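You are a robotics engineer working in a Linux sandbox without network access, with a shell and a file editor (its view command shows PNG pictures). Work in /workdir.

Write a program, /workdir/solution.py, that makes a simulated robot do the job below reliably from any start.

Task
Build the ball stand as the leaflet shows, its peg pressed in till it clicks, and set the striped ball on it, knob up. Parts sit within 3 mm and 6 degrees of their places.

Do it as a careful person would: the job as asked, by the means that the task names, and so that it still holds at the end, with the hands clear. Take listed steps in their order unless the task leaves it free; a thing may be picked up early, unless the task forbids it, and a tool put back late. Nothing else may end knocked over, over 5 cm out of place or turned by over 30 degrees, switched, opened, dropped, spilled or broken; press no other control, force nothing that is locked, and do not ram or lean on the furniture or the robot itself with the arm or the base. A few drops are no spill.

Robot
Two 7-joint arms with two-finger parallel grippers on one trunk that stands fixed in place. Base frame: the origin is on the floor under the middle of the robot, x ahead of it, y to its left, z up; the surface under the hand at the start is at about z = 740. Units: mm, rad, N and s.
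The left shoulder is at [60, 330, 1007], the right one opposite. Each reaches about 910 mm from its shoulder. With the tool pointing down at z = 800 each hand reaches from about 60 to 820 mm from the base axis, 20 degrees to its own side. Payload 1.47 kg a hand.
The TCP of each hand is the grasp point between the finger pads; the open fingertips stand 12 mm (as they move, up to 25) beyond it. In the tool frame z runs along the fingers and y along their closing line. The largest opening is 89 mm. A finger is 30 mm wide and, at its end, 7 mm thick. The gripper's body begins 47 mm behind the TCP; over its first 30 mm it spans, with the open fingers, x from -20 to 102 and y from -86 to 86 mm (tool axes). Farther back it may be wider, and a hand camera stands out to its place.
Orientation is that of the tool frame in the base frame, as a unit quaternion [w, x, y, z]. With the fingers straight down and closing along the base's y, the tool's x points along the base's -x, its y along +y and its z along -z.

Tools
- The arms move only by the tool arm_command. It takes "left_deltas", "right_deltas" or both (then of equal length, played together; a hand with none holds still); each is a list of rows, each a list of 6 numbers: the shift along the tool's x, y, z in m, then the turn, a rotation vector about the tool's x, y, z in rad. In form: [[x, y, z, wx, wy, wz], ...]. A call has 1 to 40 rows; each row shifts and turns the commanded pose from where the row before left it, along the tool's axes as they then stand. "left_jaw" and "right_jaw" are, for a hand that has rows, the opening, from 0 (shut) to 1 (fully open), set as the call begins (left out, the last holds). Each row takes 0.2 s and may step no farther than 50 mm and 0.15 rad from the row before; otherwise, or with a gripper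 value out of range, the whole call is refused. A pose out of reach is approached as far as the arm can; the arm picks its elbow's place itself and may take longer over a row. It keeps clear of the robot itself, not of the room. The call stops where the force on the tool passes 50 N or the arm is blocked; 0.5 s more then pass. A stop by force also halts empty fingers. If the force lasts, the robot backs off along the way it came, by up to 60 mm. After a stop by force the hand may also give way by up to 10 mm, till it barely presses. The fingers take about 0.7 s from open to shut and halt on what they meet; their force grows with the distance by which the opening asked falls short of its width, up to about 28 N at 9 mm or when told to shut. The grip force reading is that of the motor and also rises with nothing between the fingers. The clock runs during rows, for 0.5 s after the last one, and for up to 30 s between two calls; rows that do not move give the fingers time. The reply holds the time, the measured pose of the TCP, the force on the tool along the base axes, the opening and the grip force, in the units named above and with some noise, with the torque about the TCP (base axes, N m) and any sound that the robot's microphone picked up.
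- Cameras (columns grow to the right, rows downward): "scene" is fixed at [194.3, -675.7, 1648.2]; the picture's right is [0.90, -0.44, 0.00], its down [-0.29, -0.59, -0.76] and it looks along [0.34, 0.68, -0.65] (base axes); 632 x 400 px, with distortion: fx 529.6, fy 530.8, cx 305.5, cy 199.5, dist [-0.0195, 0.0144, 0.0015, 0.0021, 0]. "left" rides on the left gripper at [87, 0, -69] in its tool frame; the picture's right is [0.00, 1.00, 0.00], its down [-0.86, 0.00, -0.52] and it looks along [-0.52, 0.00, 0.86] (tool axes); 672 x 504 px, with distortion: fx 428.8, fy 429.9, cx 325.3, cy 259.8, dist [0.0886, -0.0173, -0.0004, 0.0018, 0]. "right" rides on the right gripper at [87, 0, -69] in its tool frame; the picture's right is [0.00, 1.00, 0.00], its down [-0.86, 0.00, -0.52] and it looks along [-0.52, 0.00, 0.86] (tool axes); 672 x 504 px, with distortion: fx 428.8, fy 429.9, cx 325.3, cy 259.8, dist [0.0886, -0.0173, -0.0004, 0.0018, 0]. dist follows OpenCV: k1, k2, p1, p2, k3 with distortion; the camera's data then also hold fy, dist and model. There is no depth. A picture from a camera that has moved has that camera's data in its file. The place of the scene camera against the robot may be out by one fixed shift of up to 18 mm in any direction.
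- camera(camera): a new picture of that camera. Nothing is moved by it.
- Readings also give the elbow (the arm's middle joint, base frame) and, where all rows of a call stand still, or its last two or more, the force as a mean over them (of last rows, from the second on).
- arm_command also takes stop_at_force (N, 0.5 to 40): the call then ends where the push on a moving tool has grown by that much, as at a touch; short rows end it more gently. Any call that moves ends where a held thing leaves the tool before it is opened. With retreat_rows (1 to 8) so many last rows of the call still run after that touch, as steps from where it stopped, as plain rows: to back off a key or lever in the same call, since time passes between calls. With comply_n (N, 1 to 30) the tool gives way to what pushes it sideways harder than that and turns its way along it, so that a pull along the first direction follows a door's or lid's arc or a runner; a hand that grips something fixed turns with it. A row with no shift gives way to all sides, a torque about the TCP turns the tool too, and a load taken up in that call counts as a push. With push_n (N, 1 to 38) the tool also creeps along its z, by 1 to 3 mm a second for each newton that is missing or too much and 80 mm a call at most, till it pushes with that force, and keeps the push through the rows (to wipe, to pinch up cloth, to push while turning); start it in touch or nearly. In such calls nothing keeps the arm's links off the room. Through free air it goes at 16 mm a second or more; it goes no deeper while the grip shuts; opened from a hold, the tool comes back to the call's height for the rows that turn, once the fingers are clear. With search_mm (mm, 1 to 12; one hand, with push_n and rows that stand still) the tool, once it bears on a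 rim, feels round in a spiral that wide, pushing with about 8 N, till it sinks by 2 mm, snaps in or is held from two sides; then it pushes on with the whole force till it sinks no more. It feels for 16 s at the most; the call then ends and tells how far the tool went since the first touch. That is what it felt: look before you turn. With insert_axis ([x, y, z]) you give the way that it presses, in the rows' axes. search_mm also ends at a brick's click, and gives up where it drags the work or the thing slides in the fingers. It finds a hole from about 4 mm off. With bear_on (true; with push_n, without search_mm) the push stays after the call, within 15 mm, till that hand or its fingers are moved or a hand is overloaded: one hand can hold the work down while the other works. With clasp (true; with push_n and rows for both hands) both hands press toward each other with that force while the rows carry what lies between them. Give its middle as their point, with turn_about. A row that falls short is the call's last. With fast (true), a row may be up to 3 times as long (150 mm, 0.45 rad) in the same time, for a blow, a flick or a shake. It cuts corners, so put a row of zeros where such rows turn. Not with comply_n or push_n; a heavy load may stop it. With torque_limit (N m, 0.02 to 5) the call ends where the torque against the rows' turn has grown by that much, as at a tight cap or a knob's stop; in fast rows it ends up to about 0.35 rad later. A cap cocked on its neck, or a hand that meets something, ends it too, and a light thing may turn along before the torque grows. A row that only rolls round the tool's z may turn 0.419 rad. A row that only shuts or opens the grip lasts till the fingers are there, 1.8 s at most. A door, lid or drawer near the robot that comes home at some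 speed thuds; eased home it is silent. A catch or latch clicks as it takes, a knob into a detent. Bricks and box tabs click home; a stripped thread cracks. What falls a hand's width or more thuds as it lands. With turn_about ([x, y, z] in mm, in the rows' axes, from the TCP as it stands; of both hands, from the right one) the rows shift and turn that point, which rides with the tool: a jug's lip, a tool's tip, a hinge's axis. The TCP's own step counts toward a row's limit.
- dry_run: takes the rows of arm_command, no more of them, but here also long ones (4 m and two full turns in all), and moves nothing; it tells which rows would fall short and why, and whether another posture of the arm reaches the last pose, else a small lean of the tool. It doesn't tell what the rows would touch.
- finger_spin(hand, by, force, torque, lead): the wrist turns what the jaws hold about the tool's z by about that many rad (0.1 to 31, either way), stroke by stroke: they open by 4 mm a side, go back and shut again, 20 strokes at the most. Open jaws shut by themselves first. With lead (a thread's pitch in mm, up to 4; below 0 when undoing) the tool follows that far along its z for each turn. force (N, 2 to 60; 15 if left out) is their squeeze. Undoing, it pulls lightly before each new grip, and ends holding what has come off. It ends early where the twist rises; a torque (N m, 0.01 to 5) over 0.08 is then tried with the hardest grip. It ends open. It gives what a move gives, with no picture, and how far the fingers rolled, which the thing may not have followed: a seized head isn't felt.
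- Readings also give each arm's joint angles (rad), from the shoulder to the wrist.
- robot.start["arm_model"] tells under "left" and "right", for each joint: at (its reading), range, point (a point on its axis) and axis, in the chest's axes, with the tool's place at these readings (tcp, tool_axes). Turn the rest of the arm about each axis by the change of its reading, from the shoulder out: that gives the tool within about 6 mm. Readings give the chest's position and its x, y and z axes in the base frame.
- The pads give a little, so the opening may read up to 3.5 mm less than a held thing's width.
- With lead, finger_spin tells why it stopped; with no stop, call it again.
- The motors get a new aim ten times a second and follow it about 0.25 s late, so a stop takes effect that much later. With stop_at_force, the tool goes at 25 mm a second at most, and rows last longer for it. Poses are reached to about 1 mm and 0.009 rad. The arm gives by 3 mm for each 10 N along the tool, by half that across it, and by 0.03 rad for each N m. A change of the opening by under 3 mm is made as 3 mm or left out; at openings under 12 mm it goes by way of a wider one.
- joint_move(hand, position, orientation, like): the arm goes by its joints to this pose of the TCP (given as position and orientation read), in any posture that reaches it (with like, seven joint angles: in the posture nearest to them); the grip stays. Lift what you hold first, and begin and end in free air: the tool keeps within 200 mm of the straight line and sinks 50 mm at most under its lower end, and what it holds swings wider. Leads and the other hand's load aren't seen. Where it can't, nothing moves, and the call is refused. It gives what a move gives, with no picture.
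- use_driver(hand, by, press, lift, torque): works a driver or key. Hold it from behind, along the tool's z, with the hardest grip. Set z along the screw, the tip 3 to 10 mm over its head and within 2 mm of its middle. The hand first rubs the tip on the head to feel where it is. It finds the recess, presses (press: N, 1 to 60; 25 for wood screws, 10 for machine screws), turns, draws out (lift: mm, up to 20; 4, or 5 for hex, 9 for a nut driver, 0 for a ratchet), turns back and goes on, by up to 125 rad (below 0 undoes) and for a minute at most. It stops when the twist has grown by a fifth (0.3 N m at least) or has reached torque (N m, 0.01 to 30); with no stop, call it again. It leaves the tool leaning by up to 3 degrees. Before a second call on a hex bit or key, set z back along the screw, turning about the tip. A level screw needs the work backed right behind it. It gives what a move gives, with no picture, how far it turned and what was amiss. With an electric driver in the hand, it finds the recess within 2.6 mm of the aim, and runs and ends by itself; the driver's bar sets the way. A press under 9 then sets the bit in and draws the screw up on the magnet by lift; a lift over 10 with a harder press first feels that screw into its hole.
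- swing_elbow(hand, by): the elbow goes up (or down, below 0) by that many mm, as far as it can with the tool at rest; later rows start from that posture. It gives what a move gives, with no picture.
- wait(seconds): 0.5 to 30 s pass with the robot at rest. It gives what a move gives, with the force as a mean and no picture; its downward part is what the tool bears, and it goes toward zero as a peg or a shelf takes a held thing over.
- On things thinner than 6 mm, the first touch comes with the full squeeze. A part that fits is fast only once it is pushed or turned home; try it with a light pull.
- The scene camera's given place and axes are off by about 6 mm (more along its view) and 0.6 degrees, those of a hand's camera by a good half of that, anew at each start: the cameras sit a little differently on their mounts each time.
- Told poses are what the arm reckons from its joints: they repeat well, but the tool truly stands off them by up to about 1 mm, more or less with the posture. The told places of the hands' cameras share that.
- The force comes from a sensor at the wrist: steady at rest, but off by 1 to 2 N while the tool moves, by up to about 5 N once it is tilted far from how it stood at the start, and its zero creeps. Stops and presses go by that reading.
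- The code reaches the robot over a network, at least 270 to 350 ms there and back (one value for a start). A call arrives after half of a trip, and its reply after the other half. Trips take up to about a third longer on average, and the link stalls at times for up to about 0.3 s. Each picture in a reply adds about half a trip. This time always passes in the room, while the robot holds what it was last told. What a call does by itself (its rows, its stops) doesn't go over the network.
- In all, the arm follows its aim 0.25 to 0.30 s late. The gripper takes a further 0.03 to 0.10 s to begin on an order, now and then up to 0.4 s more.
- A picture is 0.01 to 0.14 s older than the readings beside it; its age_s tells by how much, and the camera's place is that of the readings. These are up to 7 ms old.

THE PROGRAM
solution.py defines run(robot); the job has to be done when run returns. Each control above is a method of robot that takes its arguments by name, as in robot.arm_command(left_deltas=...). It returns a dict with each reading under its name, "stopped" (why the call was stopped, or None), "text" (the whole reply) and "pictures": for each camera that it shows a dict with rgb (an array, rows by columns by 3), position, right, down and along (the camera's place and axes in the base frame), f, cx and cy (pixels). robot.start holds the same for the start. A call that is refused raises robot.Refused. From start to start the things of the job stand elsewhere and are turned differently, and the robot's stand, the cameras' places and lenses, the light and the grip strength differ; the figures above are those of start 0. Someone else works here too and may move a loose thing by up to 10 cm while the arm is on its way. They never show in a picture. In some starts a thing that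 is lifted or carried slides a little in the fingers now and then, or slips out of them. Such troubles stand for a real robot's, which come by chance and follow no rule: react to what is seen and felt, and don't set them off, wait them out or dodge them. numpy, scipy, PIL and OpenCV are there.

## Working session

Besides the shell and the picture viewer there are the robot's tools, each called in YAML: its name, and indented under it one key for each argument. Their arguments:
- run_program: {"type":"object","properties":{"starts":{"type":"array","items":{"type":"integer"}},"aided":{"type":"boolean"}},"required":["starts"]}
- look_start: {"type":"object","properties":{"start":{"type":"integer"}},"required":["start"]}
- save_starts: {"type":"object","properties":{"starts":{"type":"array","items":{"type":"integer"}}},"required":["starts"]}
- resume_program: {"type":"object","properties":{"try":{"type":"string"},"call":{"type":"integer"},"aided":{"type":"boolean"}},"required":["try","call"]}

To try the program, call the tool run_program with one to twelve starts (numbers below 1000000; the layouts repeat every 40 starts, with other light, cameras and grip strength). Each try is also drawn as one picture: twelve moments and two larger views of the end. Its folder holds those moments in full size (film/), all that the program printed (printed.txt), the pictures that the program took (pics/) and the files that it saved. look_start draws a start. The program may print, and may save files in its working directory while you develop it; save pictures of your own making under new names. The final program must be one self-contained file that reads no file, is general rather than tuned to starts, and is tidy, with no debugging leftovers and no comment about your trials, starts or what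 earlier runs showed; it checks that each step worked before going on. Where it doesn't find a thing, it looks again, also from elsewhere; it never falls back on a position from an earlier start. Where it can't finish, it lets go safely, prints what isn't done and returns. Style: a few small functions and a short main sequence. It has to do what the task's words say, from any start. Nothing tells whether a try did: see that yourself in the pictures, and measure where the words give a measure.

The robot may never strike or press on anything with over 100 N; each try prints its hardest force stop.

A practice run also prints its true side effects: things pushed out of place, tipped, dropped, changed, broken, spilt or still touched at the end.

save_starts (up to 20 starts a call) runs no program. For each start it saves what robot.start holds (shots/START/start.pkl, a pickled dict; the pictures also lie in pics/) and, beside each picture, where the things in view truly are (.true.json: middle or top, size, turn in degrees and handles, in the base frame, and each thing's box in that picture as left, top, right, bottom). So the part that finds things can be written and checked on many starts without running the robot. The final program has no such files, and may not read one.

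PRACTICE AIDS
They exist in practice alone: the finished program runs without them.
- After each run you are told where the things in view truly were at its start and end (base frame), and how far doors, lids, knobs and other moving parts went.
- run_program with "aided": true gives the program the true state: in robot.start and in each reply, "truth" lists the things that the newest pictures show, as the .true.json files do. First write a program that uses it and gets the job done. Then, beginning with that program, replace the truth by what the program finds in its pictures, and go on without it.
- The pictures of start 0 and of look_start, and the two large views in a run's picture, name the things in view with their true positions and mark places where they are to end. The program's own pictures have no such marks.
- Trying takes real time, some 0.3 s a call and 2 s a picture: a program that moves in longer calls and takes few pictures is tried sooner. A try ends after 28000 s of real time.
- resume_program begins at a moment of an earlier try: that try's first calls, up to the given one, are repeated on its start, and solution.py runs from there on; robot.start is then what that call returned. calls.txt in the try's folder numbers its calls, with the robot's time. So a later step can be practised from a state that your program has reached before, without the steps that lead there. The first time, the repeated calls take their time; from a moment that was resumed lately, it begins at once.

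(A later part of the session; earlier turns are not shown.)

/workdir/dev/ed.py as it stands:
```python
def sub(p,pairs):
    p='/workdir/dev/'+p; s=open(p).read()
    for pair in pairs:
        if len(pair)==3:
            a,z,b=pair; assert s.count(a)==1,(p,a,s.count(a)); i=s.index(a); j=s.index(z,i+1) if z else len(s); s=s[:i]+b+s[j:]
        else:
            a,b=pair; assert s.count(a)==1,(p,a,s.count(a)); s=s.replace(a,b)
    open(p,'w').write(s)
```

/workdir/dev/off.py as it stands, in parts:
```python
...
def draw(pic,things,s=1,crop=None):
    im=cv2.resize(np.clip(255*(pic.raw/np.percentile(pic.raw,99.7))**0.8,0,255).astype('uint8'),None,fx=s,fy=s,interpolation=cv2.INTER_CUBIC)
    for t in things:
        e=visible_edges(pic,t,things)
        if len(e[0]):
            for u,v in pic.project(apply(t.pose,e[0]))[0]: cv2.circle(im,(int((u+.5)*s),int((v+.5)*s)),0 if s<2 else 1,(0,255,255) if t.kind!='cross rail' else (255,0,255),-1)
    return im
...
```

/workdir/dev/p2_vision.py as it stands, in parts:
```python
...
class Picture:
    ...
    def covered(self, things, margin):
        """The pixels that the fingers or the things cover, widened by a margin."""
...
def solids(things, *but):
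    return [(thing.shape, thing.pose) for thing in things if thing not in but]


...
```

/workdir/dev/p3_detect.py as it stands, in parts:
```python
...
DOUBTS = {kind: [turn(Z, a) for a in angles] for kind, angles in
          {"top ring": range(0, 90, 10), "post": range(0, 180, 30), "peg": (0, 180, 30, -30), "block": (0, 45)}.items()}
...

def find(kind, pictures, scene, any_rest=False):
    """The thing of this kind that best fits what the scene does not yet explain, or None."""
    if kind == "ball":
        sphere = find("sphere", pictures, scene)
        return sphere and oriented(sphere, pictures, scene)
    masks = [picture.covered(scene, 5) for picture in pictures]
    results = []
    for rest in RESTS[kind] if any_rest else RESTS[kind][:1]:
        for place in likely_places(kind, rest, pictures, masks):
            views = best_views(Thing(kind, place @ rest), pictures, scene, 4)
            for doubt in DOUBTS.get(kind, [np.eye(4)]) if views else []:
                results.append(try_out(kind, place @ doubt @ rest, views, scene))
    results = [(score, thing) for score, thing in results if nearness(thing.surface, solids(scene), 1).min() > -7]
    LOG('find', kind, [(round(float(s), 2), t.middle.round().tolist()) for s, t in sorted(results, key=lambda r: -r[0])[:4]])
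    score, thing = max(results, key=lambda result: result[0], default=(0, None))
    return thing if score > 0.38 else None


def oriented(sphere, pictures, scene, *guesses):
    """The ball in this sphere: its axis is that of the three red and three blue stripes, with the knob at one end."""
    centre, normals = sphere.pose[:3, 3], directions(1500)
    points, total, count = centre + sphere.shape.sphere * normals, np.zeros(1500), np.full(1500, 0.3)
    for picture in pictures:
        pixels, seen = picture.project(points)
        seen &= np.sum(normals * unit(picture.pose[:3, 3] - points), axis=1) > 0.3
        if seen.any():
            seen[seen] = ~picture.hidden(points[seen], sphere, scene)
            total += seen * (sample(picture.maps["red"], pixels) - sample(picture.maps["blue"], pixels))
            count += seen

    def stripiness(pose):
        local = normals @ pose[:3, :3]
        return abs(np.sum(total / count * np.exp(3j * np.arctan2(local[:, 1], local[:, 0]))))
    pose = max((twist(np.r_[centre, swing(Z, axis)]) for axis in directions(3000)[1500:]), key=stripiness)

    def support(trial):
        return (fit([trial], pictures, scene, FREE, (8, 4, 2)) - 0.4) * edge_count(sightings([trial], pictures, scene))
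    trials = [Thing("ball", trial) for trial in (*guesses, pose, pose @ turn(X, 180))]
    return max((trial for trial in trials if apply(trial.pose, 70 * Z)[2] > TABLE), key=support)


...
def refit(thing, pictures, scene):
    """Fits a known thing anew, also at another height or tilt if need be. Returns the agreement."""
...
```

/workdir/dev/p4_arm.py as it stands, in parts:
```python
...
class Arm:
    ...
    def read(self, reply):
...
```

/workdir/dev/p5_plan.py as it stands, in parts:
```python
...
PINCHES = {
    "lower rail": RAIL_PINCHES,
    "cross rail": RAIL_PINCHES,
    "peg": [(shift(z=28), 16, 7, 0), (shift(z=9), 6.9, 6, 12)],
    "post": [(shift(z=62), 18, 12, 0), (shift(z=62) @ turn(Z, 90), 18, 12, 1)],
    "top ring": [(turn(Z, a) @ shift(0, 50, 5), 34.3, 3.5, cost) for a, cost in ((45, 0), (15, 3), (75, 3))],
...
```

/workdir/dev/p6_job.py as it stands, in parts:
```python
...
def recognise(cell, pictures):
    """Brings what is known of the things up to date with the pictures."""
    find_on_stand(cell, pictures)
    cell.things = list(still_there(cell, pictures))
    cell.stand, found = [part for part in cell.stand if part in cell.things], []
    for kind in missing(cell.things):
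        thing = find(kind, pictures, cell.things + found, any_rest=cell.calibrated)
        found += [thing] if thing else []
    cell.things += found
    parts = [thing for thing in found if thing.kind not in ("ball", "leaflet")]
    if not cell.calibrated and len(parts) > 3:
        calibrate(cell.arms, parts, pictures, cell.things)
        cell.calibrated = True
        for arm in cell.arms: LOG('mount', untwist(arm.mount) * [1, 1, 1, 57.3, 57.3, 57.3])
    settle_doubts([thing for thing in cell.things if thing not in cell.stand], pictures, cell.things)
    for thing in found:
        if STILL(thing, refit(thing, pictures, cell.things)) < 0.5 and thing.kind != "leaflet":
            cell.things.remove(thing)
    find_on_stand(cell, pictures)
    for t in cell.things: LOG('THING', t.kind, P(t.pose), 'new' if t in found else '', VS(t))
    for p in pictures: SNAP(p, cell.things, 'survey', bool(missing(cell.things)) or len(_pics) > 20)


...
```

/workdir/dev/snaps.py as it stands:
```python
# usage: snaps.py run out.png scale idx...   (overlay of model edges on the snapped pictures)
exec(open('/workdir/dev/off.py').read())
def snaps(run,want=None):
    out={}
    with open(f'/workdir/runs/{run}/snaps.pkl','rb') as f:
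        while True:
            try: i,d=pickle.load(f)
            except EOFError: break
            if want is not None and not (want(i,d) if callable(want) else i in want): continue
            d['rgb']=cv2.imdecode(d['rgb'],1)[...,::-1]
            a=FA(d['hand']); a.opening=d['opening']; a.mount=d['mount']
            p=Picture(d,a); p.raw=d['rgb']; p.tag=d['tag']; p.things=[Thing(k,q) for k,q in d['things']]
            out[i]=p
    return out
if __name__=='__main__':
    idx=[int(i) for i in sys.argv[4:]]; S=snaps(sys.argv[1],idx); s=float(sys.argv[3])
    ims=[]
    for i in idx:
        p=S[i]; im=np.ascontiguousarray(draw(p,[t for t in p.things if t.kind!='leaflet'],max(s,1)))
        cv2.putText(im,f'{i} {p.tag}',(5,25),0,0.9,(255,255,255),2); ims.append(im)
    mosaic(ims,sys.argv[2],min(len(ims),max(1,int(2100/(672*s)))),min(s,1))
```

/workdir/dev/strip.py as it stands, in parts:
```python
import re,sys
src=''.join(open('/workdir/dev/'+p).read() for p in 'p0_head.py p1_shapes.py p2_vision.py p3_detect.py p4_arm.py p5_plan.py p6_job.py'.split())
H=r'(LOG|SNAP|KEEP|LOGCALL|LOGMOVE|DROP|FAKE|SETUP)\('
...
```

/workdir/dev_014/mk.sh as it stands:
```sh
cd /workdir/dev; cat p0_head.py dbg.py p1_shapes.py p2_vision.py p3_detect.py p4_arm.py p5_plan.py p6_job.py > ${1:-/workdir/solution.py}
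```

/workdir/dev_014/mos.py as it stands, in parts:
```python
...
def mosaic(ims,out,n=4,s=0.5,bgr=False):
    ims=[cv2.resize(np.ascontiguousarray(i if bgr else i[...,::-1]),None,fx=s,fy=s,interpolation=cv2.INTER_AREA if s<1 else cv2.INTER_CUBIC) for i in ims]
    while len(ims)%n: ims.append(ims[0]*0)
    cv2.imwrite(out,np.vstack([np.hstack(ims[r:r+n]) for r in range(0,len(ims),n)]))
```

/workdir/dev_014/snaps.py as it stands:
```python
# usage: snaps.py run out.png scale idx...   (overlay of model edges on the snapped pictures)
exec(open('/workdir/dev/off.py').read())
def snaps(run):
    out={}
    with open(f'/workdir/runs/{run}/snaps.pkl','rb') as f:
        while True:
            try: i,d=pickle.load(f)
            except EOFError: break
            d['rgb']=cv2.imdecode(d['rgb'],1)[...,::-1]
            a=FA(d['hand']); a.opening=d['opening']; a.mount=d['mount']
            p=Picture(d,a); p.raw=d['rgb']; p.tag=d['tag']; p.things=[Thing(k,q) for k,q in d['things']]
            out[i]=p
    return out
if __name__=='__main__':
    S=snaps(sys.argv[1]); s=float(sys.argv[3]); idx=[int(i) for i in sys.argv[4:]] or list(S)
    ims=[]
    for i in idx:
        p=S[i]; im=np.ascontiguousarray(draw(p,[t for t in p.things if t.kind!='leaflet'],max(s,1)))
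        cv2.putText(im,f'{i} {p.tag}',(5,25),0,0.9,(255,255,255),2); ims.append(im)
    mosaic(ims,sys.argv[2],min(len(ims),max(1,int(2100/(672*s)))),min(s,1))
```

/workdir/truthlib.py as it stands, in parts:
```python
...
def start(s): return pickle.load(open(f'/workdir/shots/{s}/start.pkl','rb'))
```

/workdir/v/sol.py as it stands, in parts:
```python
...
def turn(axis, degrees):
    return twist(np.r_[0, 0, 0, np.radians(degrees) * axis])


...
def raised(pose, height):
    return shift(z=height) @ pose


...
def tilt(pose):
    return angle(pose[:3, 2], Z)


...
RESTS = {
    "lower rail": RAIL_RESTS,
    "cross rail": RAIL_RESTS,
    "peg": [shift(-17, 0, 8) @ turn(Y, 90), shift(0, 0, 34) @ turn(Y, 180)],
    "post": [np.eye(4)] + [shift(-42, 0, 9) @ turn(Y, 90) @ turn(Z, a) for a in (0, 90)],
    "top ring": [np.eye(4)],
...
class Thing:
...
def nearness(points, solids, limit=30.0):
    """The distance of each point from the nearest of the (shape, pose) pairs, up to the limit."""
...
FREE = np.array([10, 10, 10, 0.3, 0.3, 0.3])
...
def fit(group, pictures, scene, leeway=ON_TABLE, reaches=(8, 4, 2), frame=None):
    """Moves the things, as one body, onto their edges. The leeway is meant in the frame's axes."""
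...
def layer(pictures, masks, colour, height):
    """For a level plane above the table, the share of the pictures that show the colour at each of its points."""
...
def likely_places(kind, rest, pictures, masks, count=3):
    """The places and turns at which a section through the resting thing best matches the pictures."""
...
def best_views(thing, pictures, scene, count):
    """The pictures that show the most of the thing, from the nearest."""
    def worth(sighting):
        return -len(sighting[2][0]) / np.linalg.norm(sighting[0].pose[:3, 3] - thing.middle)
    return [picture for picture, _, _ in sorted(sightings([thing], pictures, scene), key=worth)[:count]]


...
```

```bash
cd /workdir/dev; sed -n 738,780p /workdir/runs/019_start90/log.txt | cut -c1-220; sed -n 836,916p /workdir/runs/019_start90/log.txt | grep -v "call" | cut -c1-200; ls /workdir/runs/019_start90
```

```text
1327 MOVE top ring right stop cost 13.7 [ 826. -119.  740.] tilt 0 lean 20 -> [ 380. -100.  740.] tilt 0 lean 20
1330   call r 921.2 [ 811.6 -172.9  848.2] err [ 1.9 -0.5 -2.8  0.2  0.4 -0.1] F [-0.3, -0.5, -0.4] open 50.5 0.1   
1332 picture 133
1332 track ['top ring'] 0.95 [-0.04  0.17 -0.    0.    0.    0.03] | vs truth [-0.5 -0.2 -0. ] yaw 0.3 tilt 0.0/0.0
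1334   call r 924.6 [ 823.  -170.6  812.2] err [ 0.6 -0.5  0.1  0.3  0.3  0.1] F [-0.3, -0.3, -0.4] open 50.5 0.0 8  
1335 picture 134
1335 track ['top ring'] 0.95 [-0.12 -0.19  0.    0.    0.    0.03] | vs truth [-0.4  0.  -0. ] yaw 0.3 tilt 0.0/0.0
1337   call r 928.1 [ 835.4 -168.   775.8] err [-0.1 -0.3 -0.4  0.5  0.3  0.1] F [-0.4, -0.5, -0.5] open 50.5 0.2 8  
1338   call r 929.5 [ 838.2 -167.3  769.5] err [ 0.4 -0.4  0.5  0.5  0.3  0.1] F [-0.3, -0.5, -0.4] open 50.5 0.1 8  
1340 picture 135
1340 track ['top ring'] 0.83 [ 0.   -0.27  0.01 -0.   -0.   -0.07] | vs truth [-0.4  0.3  0. ] yaw 0.2 tilt 0.0/0.0
1343   call r 932.2 [ 839.  -167.4  771.2] err [ 1.3 -0.1 -1.2  0.8  0.5  0.3] F [0.6, -0.1, 2.5] open 31.4 27.5   
1345 picture 136
1345 track ['top ring'] 0.84 [-2.78 -0.83 -0.   -0.    0.02 -1.44] | vs truth [-0.7  0.3  0.6] yaw -0.2 tilt 0.6/0.0
1345 track ['top ring'] 0.87 [ 0.05 -0.17 -0.22  0.24  0.07 -0.  ] | vs truth [-0.7  0.5  0.3] yaw -0.2 tilt 0.4/0.0
1345 hold [-0.27 -0.39  1.35 -0.74 -0.54  1.26]
1347   call r 934.3 [ 839.3 -166.5  800.5] err [ 0.1 -0.5  0.8 -0.4 -0.3 -0.2] F [-0.3, -0.4, -1.1] open 30.7 27.4   
1353   call r 940.1 [428.4 -87.2 806.2] err [-0.5 -0.4 -0.2 -0.  -0.5  0.1] F [0.3, -0.1, -0.2] open 30.7 27.8   
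1357 LOST top ring time_s: 943.7
left_position: [430.2, 480.0, 1029.8]
left_orientation: [0.0, 1.0, 0.001, 0.002]
left_wrist_force: [0.3, 0.3, 0.1]
left_moment: [-0.04, 0.03, 0.01]
left_opening: 88.8
left_grip_force: 0.1
left_joint angles: [-0.372, -0.271, -0.014, 2.14, -0.002, 1.269, -0.382]
left_elbow: [34.0, 321.0, 1302.9]
right_position: [675.8, -133.9, 929.6]
right_orientation: [-0.048, 0.896, 0.427, 0.113]
right_wrist_force: [0.3, 0.2, -0.1]
right_moment: [0.01, 0.02, 0.01]
right_opening: 0.0
right_grip_force: 22.1
right_joint angles: [0.052, 0.489, 0.269, 1.576, 0.005, 0.881, -0.614]
right_elbow: [240.9, -306.0, 1241.8]
right joints allow a turn about the tool's z of: [4.014, -2.967]
chest position: [0.1, 0.0, 1007.0]
chest axes: [[1.0, 0.0, -0.0001], [0.0, 1.0, -0.0001], [0.0001, 0.0001, 1.0]]
heard: thud
stopped in row 13 (right hand): the held thing left the tool; the commanded pose is now the measured one
1359   call r 946.0 [ 675.4 -134.4  929.3] err [-0.5  0.2  0.3 -0.2  0.1 -0. ] F [-0.2, -0.3, -0.2] open 50.8 0.1   
1360   call r 947.7 [ 661.8 -149.  1007.4] err [-0.3 -0.2 -0.6  0.  -0.  -0. ] F [0.0, -0.3, 0.1] open 50.8 0.0   
1360 TROUBLE the top ring has slid in the fingers
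1446 adopt top ring 0.16 0.18 10.68 [ 0.94  1.22  2.92  3.36 -5.22  2.24]
1446 on stand top ring [np.float64(0.1637070057037689)]
1446 THING leaflet [799.01 243.56 740.  ] yaw 15.0 tilt 27.0  | vs truth [-28.5   1.2  -0.9] yaw 0.0 tilt 27.0/0.0
1446 THING ball [ 706.35 -135.02  788.26] yaw 0.0 tilt 0.1  | vs truth [ 0.  -0.   0.3] yaw -18.0 tilt 0.1/0.0
1446 THING lower rail [381.69 129.02 740.  ] yaw -134.4 tilt 0.0  | vs truth [-0.3  0.   0. ] yaw -0.4 tilt 0.0/0.0
1446 THING cross rail [381.75 128.77 739.99] yaw -44.4 tilt 0.0  | vs truth [-1.2 -0.2 -0. ] yaw -0.4 tilt 0.0/0.0
1446 THING block [ 574.28 -105.    740.02] yaw 0.3 tilt 0.0  | vs truth [-0.7  0.   0. ] yaw 0.3 tilt 0.0/0.0
1446 THING cork ring [ 624.39 -265.02  740.04] yaw -2.5 tilt 0.0  | vs truth [-0.6 -0.   0. ] yaw -2.5 tilt 0.0/0.0
1446 THING post [343.9   90.44 740.02] yaw -134.4 tilt 0.0  | vs truth [-1.1  0.4  0. ] yaw -0.4 tilt 0.0/0.0
1446 THING post [419.48 167.59 739.98] yaw -134.4 tilt 0.0  | vs truth [-1.5  0.6 -0. ] yaw -0.4 tilt 0.0/0.0
1446 THING post [420.34  91.   739.98] yaw -44.4 tilt 0.0  | vs truth [-1.6 -0.  -0. ] yaw -0.4 tilt 0.0/0.0
1446 THING post [343.17 166.55 740.01] yaw -44.4 tilt 0.0  | vs truth [-0.8  0.6  0. ] yaw 0.6 tilt 0.0/0.0
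1446 THING peg [381.75 128.77 744.99] yaw -44.4 tilt 0.0  | vs truth [-0.2 -0.2  0.1] yaw -26.4 tilt 0.0/0.0
1457 picture 153
1460 picture 154
1463 picture 155
1466 picture 156
1468 picture 157
1473 picture 158
1476 picture 159
1481 picture 160
1488 picture 161
1491 picture 162
1494 picture 163
1497 picture 164
1500 picture 165
1506 picture 166
1510 picture 167
1514 picture 168
1521 adopt top ring 0.15 0.14 4.9 [ 1.96  1.62  0.34  2.26 -2.07  1.38]
1521 on stand top ring [np.float64(0.1532985130971977)]
1530 still ball 0.84 | vs truth [ 0.  -0.   0.2] yaw -18.0 tilt 0.1/0.0
1531 adopt lower rail 0.88 0.91 0.63 [ 0.4  -0.3   0.12 -0.63 -0.14  0.04]
1531 still lower rail 0.88 | vs truth [-0.2  0.   0. ] yaw -0.4 tilt 0.0/0.0
1533 adopt cross rail 0.86 0.87 0.55 [-0.07 -0.31  0.14 -0.91  0.14 -0.14]
1533 still cross rail 0.86 | vs truth [-1.1 -0.2  0. ] yaw -0.4 tilt 0.0/0.0
1535 adopt block 0.52 0.53 0.82 [-0.15  0.07  0.57  0.19  0.34  0.01]
1535 still block 0.52 | vs truth [-0.7 -0.   0. ] yaw 0.1 tilt 0.0/0.0
1537 adopt cork ring 0.92 0.92 0.67 [-0.14  0.02  0.51  0.01  0.24  0.  ]
1537 still cork ring 0.92 | vs truth [-0.7 -0.   0.1] yaw -2.5 tilt 0.0/0.0
1537 adopt post 0.83 0.83 0.37 [-0.23 -0.04  0.03 -0.17  0.06  0.64]
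1537 still post 0.83 | vs truth [-1.   0.5  0. ] yaw -0.4 tilt 0.0/0.0
1538 adopt post 0.82 0.83 0.47 [-0.41  0.06  0.11 -0.05  0.25  0.16]
1538 still post 0.82 | vs truth [-1.4  0.6 -0. ] yaw -0.4 tilt 0.0/0.0
1539 adopt post 0.82 0.83 0.58 [-0.08  0.01  0.1  -0.17  0.4   0.05]
1539 still post 0.82 | vs truth [-1.5 -0.  -0. ] yaw -0.4 tilt 0.0/0.0
1540 adopt post 0.81 0.82 0.53 [ 0.04 -0.12  0.17 -0.25  0.23  0.51]
1540 still post 0.81 | vs truth [-0.7  0.6  0. ] yaw 0.6 tilt 0.0/0.0
1543 find top ring []
1545 adopt top ring 0.15 0.15 4.65 [ 2.1   1.54 -0.01  1.78 -2.28  1.12]
1545 on stand top ring [np.float64(0.15337875734399856)]
1545 THING leaflet [799.01 243.56 740.  ] yaw 15.0 tilt 27.0  | vs truth [-28.5   1.2  -0.9] yaw 0.0 tilt 27.0/0.0
1545 THING ball [ 706.37 -135.03  788.23] yaw 0.0 tilt 0.1  | vs truth [ 0.  -0.   0.2] yaw -18.0 tilt 0.1/0.0
1545 THING lower rail [381.81 129.02 740.01] yaw -134.4 tilt 0.0  | vs truth [-0.2  0.   0. ] yaw -0.4 tilt 0.0/0.0
1545 THING cross rail [381.87 128.78 740.  ] yaw -44.4 tilt 0.0  | vs truth [-1.1 -0.2  0. ] yaw -0.4 tilt 0.0/0.0
1545 THING block [ 574.26 -105.05  740.03] yaw 0.1 tilt 0.0  | vs truth [-0.7 -0.   0. ] yaw 0.1 tilt 0.0/0.0
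1545 THING cork ring [ 624.31 -265.    740.05] yaw -2.5 tilt 0.0  | vs truth [-0.7 -0.   0.1] yaw -2.5 tilt 0.0/0.0
1545 THING post [343.99  90.47 740.04] yaw -134.4 tilt 0.0  | vs truth [-1.   0.5  0. ] yaw -0.4 tilt 0.0/0.0
1545 THING post [419.62 167.57 739.98] yaw -134.4 tilt 0.0  | vs truth [-1.4  0.6 -0. ] yaw -0.4 tilt 0.0/0.0
1545 THING post [420.43  90.98 739.98] yaw -44.4 tilt 0.0  | vs truth [-1.5 -0.  -0. ] yaw -0.4 tilt 0.0/0.0
1545 THING post [343.31 166.58 740.02] yaw -44.4 tilt 0.0  | vs truth [-0.7  0.6  0. ] yaw 0.6 tilt 0.0/0.0
1545 THING peg [381.87 128.78 745.  ] yaw -44.4 tilt 0.0  | vs truth [-0.1 -0.2  0.1] yaw -26.4 tilt 0.0/0.0
1545 TROUBLE not found: top ring
calls.txt
film
film.png
log.txt
pics
printed.txt
snaps.pkl
solution.py
```

```bash
cd /workdir/dev; cat > t_ask.py <<'E'
exec(open('/workdir/dev/snaps.py').read().split("if __name__")[0])
LOG=print
S=snaps('019_start90',range(137,153)); pics=list(S.values())
scene=pics[-1].things
masks=[p.covered(scene,5) for p in pics]
kind='top ring'
ims=[]
for h in (0,12,25,40):
    rest=raised(np.eye(4),h)
    ev=layer(pics,masks,'wood',8+h); ims.append(cv2.cvtColor((ev*255).astype('uint8'),cv2.COLOR_GRAY2RGB))
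    for place in likely_places(kind,rest,pics,masks,2):
        for d in (np.eye(4),turn(X,15),turn(X,-15),turn(Y,15),turn(Y,-15)):
            t0=time.time()
            trial=Thing(kind,place@rest@d)
            views=best_views(trial,pics,scene,6)
            s=fit([trial],views,scene,FREE,(30,20,12,6,3,2))
            print(h,place[:3,3],round(s,2),trial.middle,round(tilt(trial.pose),1),round(time.time()-t0,1))
mosaic(ims,'/workdir/v/m.png',2,1)
E
python t_ask.py
```

```text
0 [ 602.5 -130.   740. ] 0.95 [ 603.43 -129.09  762.28] 15.2 2.4
0 [ 602.5 -130.   740. ] 0.95 [ 603.43 -129.09  762.28] 15.2 2.0
0 [ 602.5 -130.   740. ] 0.95 [ 603.43 -129.09  762.28] 15.2 2.1
0 [ 602.5 -130.   740. ] 0.95 [ 603.43 -129.09  762.28] 15.2 2.1
0 [ 602.5 -130.   740. ] 0.95 [ 603.43 -129.09  762.28] 15.2 2.1
12 [ 600.  -127.5  740. ] 0.95 [ 603.42 -129.16  762.2 ] 15.1 2.4
12 [ 600.  -127.5  740. ] 0.95 [ 603.42 -129.16  762.21] 15.1 2.4
12 [ 600.  -127.5  740. ] 0.95 [ 603.43 -129.1   762.29] 15.2 2.2
12 [ 600.  -127.5  740. ] 0.95 [ 603.44 -129.1   762.29] 15.2 2.2
12 [ 600.  -127.5  740. ] 0.95 [ 603.42 -129.16  762.21] 15.1 2.2
25 [ 597.5 -125.   740. ] 0.95 [ 603.42 -129.17  762.21] 15.1 2.5
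25 [ 597.5 -125.   740. ] 0.95 [ 603.42 -129.17  762.21] 15.1 2.3
25 [ 597.5 -125.   740. ] 0.95 [ 603.42 -129.17  762.21] 15.1 2.3
25 [ 597.5 -125.   740. ] 0.95 [ 603.42 -129.17  762.21] 15.1 2.4
25 [ 597.5 -125.   740. ] 0.95 [ 603.42 -129.17  762.21] 15.1 2.4
40 [ 600. -130.  740.] 0.95 [ 603.43 -129.17  762.21] 15.1 2.4
40 [ 600. -130.  740.] 0.95 [ 603.43 -129.17  762.21] 15.1 2.4
40 [ 600. -130.  740.] 0.64 [ 603.99 -130.18  763.74] 12.7 1.9
40 [ 600. -130.  740.] 0.95 [ 603.43 -129.17  762.21] 15.1 2.2
40 [ 600. -130.  740.] 0.55 [ 604.38 -129.92  764.91] 11.0 2.3
```

View /workdir/v/m.png

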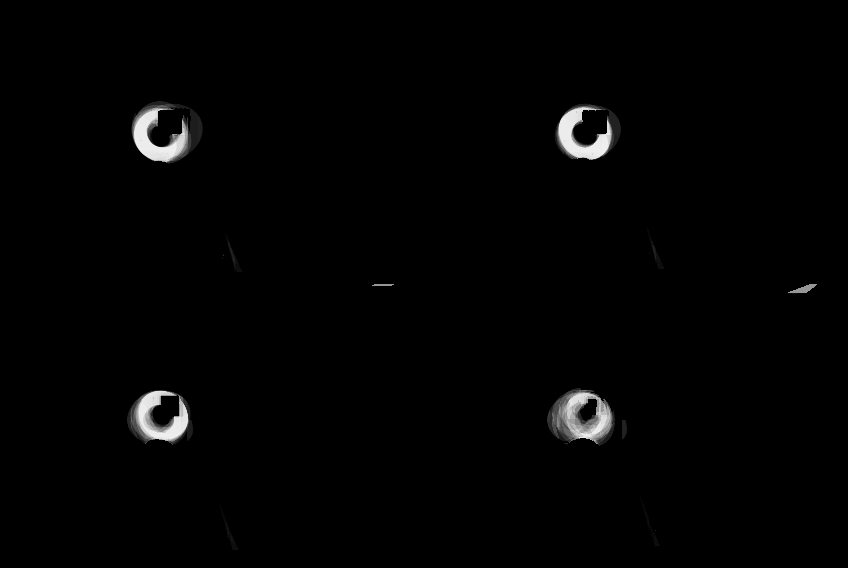

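```bash
cd /workdir/dev; python - <<'E'
from ed import sub
sub('p3_detect.py',[
('def find(kind, pictures, scene, any_rest=False):','def oriented(','''def try_askew(kind, pose, views, scene):
    """Fits a thing at any height and tilt, as when it has fallen onto others. Returns its score and the fit."""
    trial = Thing(kind, raised(pose, 15))
    return fit([trial], views, scene, FREE, (30, 20, 12, 6, 3, 2)) - 0.15, trial


def find(kind, pictures, scene, fallen=False):
    """The thing of this kind that best fits what the scene does not yet explain, or None."""
    if kind == "ball":
        sphere = find("sphere", pictures, scene)
        return sphere and oriented(sphere, pictures, scene)
    masks = [picture.covered(scene, 5) for picture in pictures]
    guesses = []
    for rest in RESTS[kind] if fallen else RESTS[kind][:1]:
        for place in likely_places(kind, rest, pictures, masks):
            views = best_views(Thing(kind, place @ rest), pictures, scene, 4)
            guesses += [(place @ doubt @ rest, views) for doubt in DOUBTS.get(kind, [np.eye(4)]) if views]
    score, best = 0.38, None
    for attempt in (try_out, try_askew) if fallen and kind in PINCHES else (try_out,):
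        for pose, views in guesses if score < 0.55 else []:
            result, thing = attempt(kind, pose, views, scene)
            if result > score and nearness(thing.surface, solids(scene), 1).min() > -7:
                score, best = result, thing
        LOG('find', kind, attempt.__name__, len(guesses), float(score), best and best.middle)
    return best


'''),
])
sub('p6_job.py',[('any_rest=cell.calibrated','fallen=cell.calibrated')])
E
cat > t_ask.py <<'E'
exec(open('/workdir/dev/snaps.py').read().split("if __name__")[0])
exec(open('/workdir/dev/p4_arm.py').read()); exec(open('/workdir/dev/p5_plan.py').read())
LOG=print
S=snaps('019_start90',range(137,153)); pics=list(S.values())
scene=pics[-1].things
t0=time.time(); t=find('top ring',pics,scene,True); print(time.time()-t0, t.pose)
print(refit(t,pics,scene+[t]), t.pose)
for k in ('post','peg','cross rail'):
    t0=time.time(); print(find(k,pics,scene+[t],True), time.time()-t0)
v=best_views(t,pics,scene,2)
mosaic([draw(p,[t],1.5) for p in v],'/workdir/v/m.png',2,1)
pickle.dump([(x.kind,x.pose) for x in scene+[t]],open('/workdir/v/s90.pkl','wb'))
E
python t_ask.py; cat sim.py
```

```text
find top ring try_out 9 0.38 None
find top ring try_askew 9 0.8053920240082999 [ 603.37 -129.12  762.36]
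14.379610300064087 [[   0.93   -0.31    0.2   602.37]
 [   0.35    0.92   -0.17 -128.27]
 [  -0.13    0.23    0.96  757.53]
 [   0.      0.      0.      1.  ]]
adopt top ring 0.9397076367712289 0.9403147611718436 0.06074271227607318 [-0.  0.  0.  0. -0.  0.]
0.9397076367712289 [[   0.93   -0.31    0.2   602.38]
 [   0.35    0.92   -0.17 -128.27]
 [  -0.13    0.23    0.96  757.53]
 [   0.      0.      0.      1.  ]]
find post try_out 18 0.38 None
find post try_askew 18 0.38 None
None 12.97162652015686
find peg try_out 8 0.4192087609678449 [913.64  53.21 756.9 ]
find peg try_askew 8 0.4192087609678449 [913.64  53.21 756.9 ]
Thing(kind='peg', pose=array([[ -0.87,  -0.5 ,  -0.  , 913.64],
       [ -0.5 ,   0.87,  -0.  ,  53.21],
       [  0.  ,  -0.  ,  -1.  , 774.  ],
       [  0.  ,   0.  ,   0.  ,   1.  ]])) 5.139459133148193
find cross rail try_out 0 0.38 None
find cross rail try_askew 0 0.38 None
None 11.292116403579712
# planning only, on the true layouts
import sys,os,pickle,glob,time
os.chdir('/workdir/v'); os.system('sh /workdir/dev/mk.sh /workdir/v/sol.py'); exec(compile(open('/workdir/v/sol.py').read(),'/workdir/v/sol.py','exec'))
sys.path.insert(0,'/workdir'); import truthlib
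def layout(s):
    out=[]; T=truthlib.things(s)
    for t in T:
        k=KIND.get(t['name'])
        if k is None or any(o.kind==k and np.linalg.norm(o.c-t['centre'])<3 for o in out): continue
        th=Thing(k,on_table(*t['centre'][:2],t['yaw'])@RESTS[k][0]); th.c=np.array(t['centre'])
        if k=='leaflet':
            if abs(t['centre'][1])>450: continue
            th.pose=on_table(*t['centre'][:2],t['yaw']+90)@shift(-96)@RESTS[k][0]
        if k=='ball':
            if '-b' in sys.argv: print(s,t)
            th.pose=shift(*t['centre'])@turn(Z,BALLYAW.get(s,t['yaw']))@turn(Y,t['tilt'])@shift(z=-13)
        out.append(th)
    return out
BALLYAW={13:-74,14:-112,31:-135,33:-100,9:-115,34:-55,35:-170}
class R:
    Refused=KeyError
    def __init__(s,n): s.start=truthlib.start(n)
Arm.reaches=lambda *a:True
def transfer(cell,m):
    a,b=m.pick@m.grasp.pose,m.place@m.grasp.pose
    m.thing.pose=m.place
    out.append('%s%s%s%.0f'%({'lower rail':'L','cross rail':'C','peg':'g','post':'p','top ring':'R','ball':'B'}[m.thing.kind],m.arm.name[0],'' if m.target.final else '~',m.cost)+('(%d>%d)'%(round(tilt(m.pick)),round(tilt(m.place))) if m.thing.kind=='ball' else ''))
def build(cell):
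    for _ in range(25):
        to_do=take_stock(cell)
        if not to_do: return
        work_on(cell,*to_do[0])
def press_peg(cell,peg,cross): peg.pose=raised(cross.pose,5); cell.clicked=True
def track(*a,**k): pass
def travel(*a,**k): pass
Arm.go=Arm.play=Arm.look=SNAP=lambda *a,**k:None
if __name__=='__main__':
  for s in [int(a) for a in sys.argv[1:] if a[0]!='-']:
    t0=time.time(); cell=Cell(R(s)); cell.things=layout(s); out=[]; miss=missing(cell.things)
    if any(k in PINCHES for k in miss): print(s,'no truth for',miss); continue
    try:
        exec(os.environ.get('EDIT','')); build(cell); r='ok' if not take_stock(cell) else 'LOOP'
    except Trouble as e: r='FAIL %s'%e
    print(s,r,miss or '','%.0fs'%(time.time()-t0),cell.of('lower rail')[0].pose[:2,3].round(),' '.join(out),flush=True)
```

View /workdir/v/m.png

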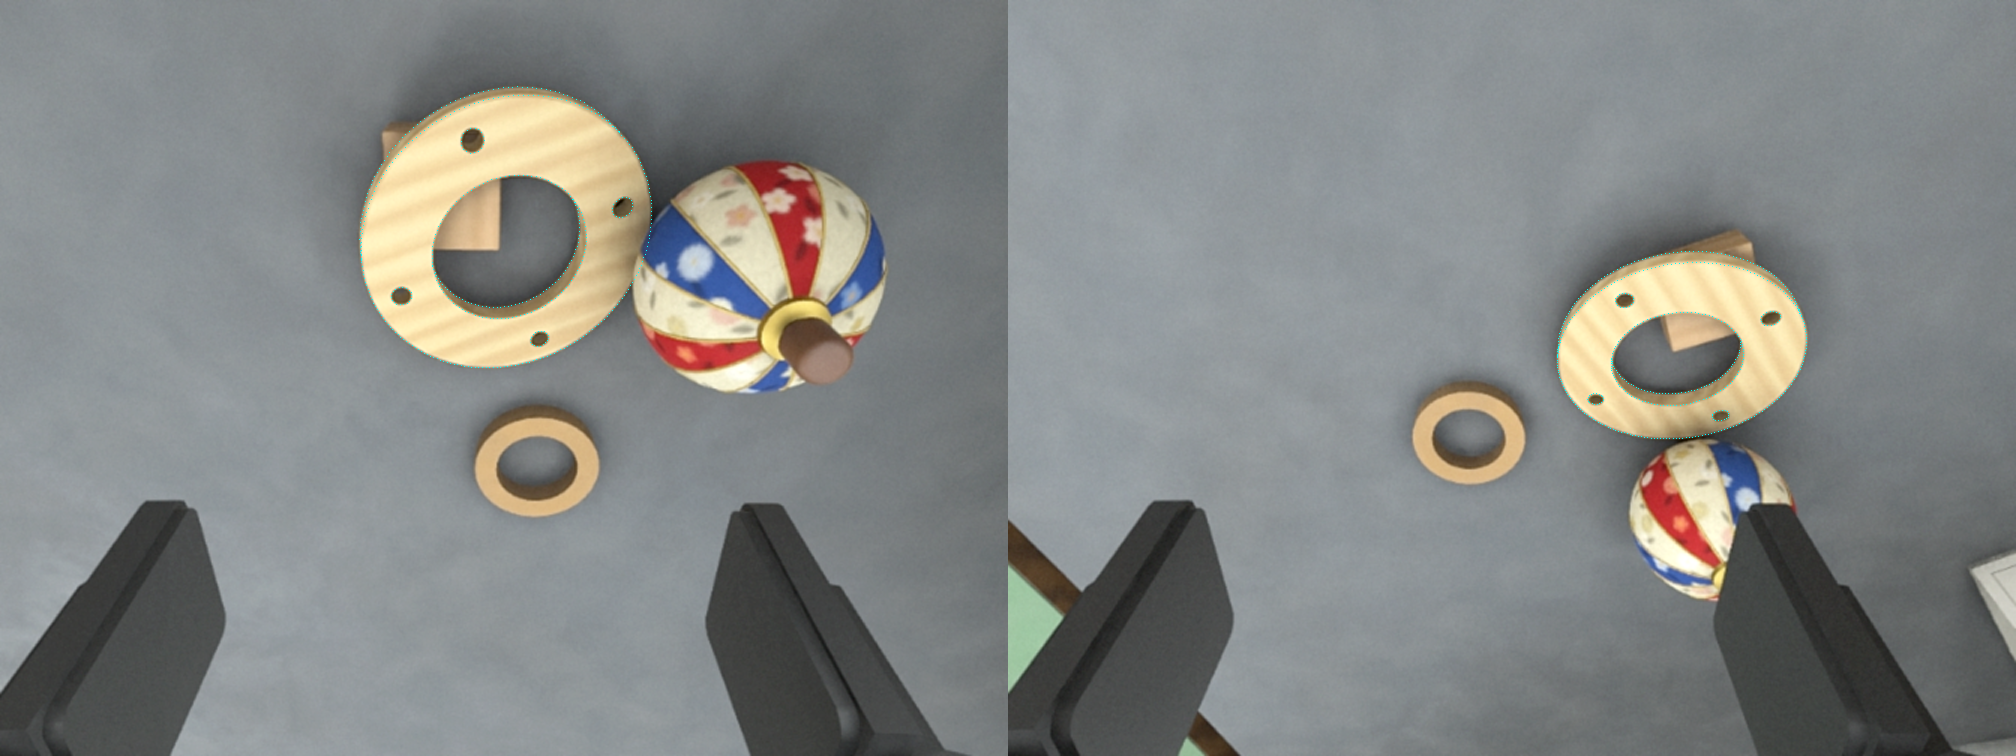

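```bash
cd /workdir/dev; EDIT="cell.things=[Thing(k,p) for k,p in pickle.load(open('/workdir/v/s90.pkl','rb'))]; cell.clicked=True" python sim.py 10; grep -n "thud\|943.7\|947.7" /workdir/runs/019_start90/calls.txt | cut -c1-200; cat > tail_dbg.py <<'E'


_run = run
def run(robot):
    for n in ('left', 'right'):
        if n not in robot.start.get('pictures', {}): robot.start.setdefault('pictures', {})[n] = robot.camera(camera=n)['pictures'][n]
    _run(robot)
E
sed -i 's/p6_job.py >/p6_job.py tail_dbg.py >/' mk.sh; cat mk.sh; cat strip.py; sh mk.sh
```

```text
10 ok ['leaflet'] 6s [382. 129.] Br~1(0>0) Rr2 Br0(0>0)
413:413 943.7 s arm_command
415:415 947.7 s arm_command
cd /workdir/dev; cat p0_head.py dbg.py p1_shapes.py p2_vision.py p3_detect.py p4_arm.py p5_plan.py p6_job.py tail_dbg.py > ${1:-/workdir/solution.py}
import re,sys
src=''.join(open('/workdir/dev/'+p).read() for p in 'p0_head.py p1_shapes.py p2_vision.py p3_detect.py p4_arm.py p5_plan.py p6_job.py'.split())
H=r'(LOG|SNAP|KEEP|LOGCALL|LOGMOVE|DROP|FAKE|SETUP)\('
out=[]
for l in src.split('\n'):
    if re.match(r'\s*'+H,l) or re.match(r'\s*(for|if) .*: '+H,l) or re.match(r'\s*COST\[0\]',l) or 'score = -1.0' in l: continue
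    l=l.replace("; _recent.append(reply.get('truth') or [])",'').replace(' or OVERTIME()','')
    m=re.search(r'STILL\(thing, ',l)
    if m:
        d,i=1,m.end()
        while d: d+={'(':1,')':-1}.get(l[i],0); i+=1
        l=l[:m.start()]+l[m.end():i-1]+l[i:]
    out.append(l)
text='\n'.join(out)
text=re.sub(r'\n+(# -{20,})',r'\n\n\n\1',text)
open(sys.argv[1] if len(sys.argv)>1 else '/workdir/solution.py','w').write(text)
import ast,builtins
tree=ast.parse(text)
for i,l in enumerate(text.split('\n'),1):
    if len(l)>120: print('long',i,len(l),l.strip()[:60])
names=[n for n in ast.walk(tree) if isinstance(n,ast.Name)]
defined={n.id for n in names if isinstance(n.ctx,ast.Store)}|{n.name for n in ast.walk(tree) if isinstance(n,(ast.FunctionDef,ast.ClassDef))}|{a.arg for a in ast.walk(tree) if isinstance(a,ast.arg)}|{(a.asname or a.name) for a in ast.walk(tree) if isinstance(a,ast.alias)}|{h.name for h in ast.walk(tree) if isinstance(h,ast.ExceptHandler)}
used={n.id for n in names if isinstance(n.ctx,ast.Load)}|{n.attr for n in ast.walk(tree) if isinstance(n,ast.Attribute) and isinstance(n.ctx,ast.Load)}
print('undefined',{n.id for n in names if isinstance(n.ctx,ast.Load)}-defined-set(dir(builtins)))
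print('unused',defined-used-{'_',None,'run','__init__'}, {n.attr for n in ast.walk(tree) if isinstance(n,ast.Attribute) and isinstance(n.ctx,ast.Store)}-used)
for f in ast.walk(tree):
    if isinstance(f,ast.FunctionDef):
        st={n.id for n in ast.walk(f) if isinstance(n,ast.Name) and isinstance(n.ctx,ast.Store)}|{a.arg for a in f.args.args}
        ld={n.id for n in ast.walk(f) if isinstance(n,ast.Name) and isinstance(n.ctx,ast.Load)}
        if st-ld-{'_','self'}: print('unused in',f.name,st-ld-{'_'})
        if f.end_lineno-f.lineno>24: print('big',f.name,f.end_lineno-f.lineno)
print(len(text.split('\n')),'lines')
```

resume_program:
  try: "019_start90"
  call: 415
  aided: true

```text
start 90: the program ran to its end; ended at 2202 s after 512 calls; force stops 0; side effects: none; picture: runs/021_start90/film.png
truly, at the start (base frame, mm): lower rail middle [520.0, 206.0, 752.0], turned -28.0 degrees; cross rail middle [548.0, 69.0, 752.0], turned -83.0 degrees; slotted post middle [717.0, 172.0, 782.0], turned 15.0 degrees; slotted post middle [504.0, 306.0, 782.0], turned -81.0 degrees; slotted post middle [629.0, 124.0, 782.0], turned -120.0 degrees; slotted post middle [678.0, 257.0, 782.0], turned 3.0 degrees; top ring middle [802.0, -61.0, 745.0], turned -1.0 degrees; striped ball middle [707.0, -135.0, 801.0], turned -162.0 degrees; locking peg middle [466.0, -8.0, 748.0], turned -6.0 degrees; peg block middle [575.0, -105.0, 752.0], turned -90.0 degrees; cork ring middle [625.0, -265.0, 747.0], turned -90.0 degrees
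truly, at the end (base frame, mm): lower rail middle [384.0, 128.0, 752.0], turned 46.0 degrees; cross rail middle [385.0, 128.0, 752.0], turned -44.0 degrees; slotted post middle [346.0, 165.0, 782.0], turned -44.0 degrees; slotted post middle [423.0, 90.0, 782.0], turned -44.0 degrees; slotted post middle [422.0, 167.0, 782.0], turned -134.0 degrees; slotted post middle [346.0, 89.0, 782.0], turned 46.0 degrees; top ring middle [385.0, 128.0, 819.0], turned 46.0 degrees; striped ball middle [625.0, -266.0, 809.0], turned 125.0 degrees
Setback: the top ring is not where it should be.
Setback: no grasp brings the lower rail to its place as things lie.
Setback: no grasp brings the lower rail to its place as things lie.
Setback: no grasp brings the lower rail to its place as things lie.
Setback: no grasp brings the lower rail to its place as things lie.
Setback: no grasp brings the lower rail to its place as things lie.
Setback: no grasp brings the lower rail to its place as things lie.
Setback: no grasp brings the lower rail to its place as things lie.
Setback: no grasp brings the lower rail to its place as things lie.
Not done: cross rail, peg, post, post, post, post, top ring, ball
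```

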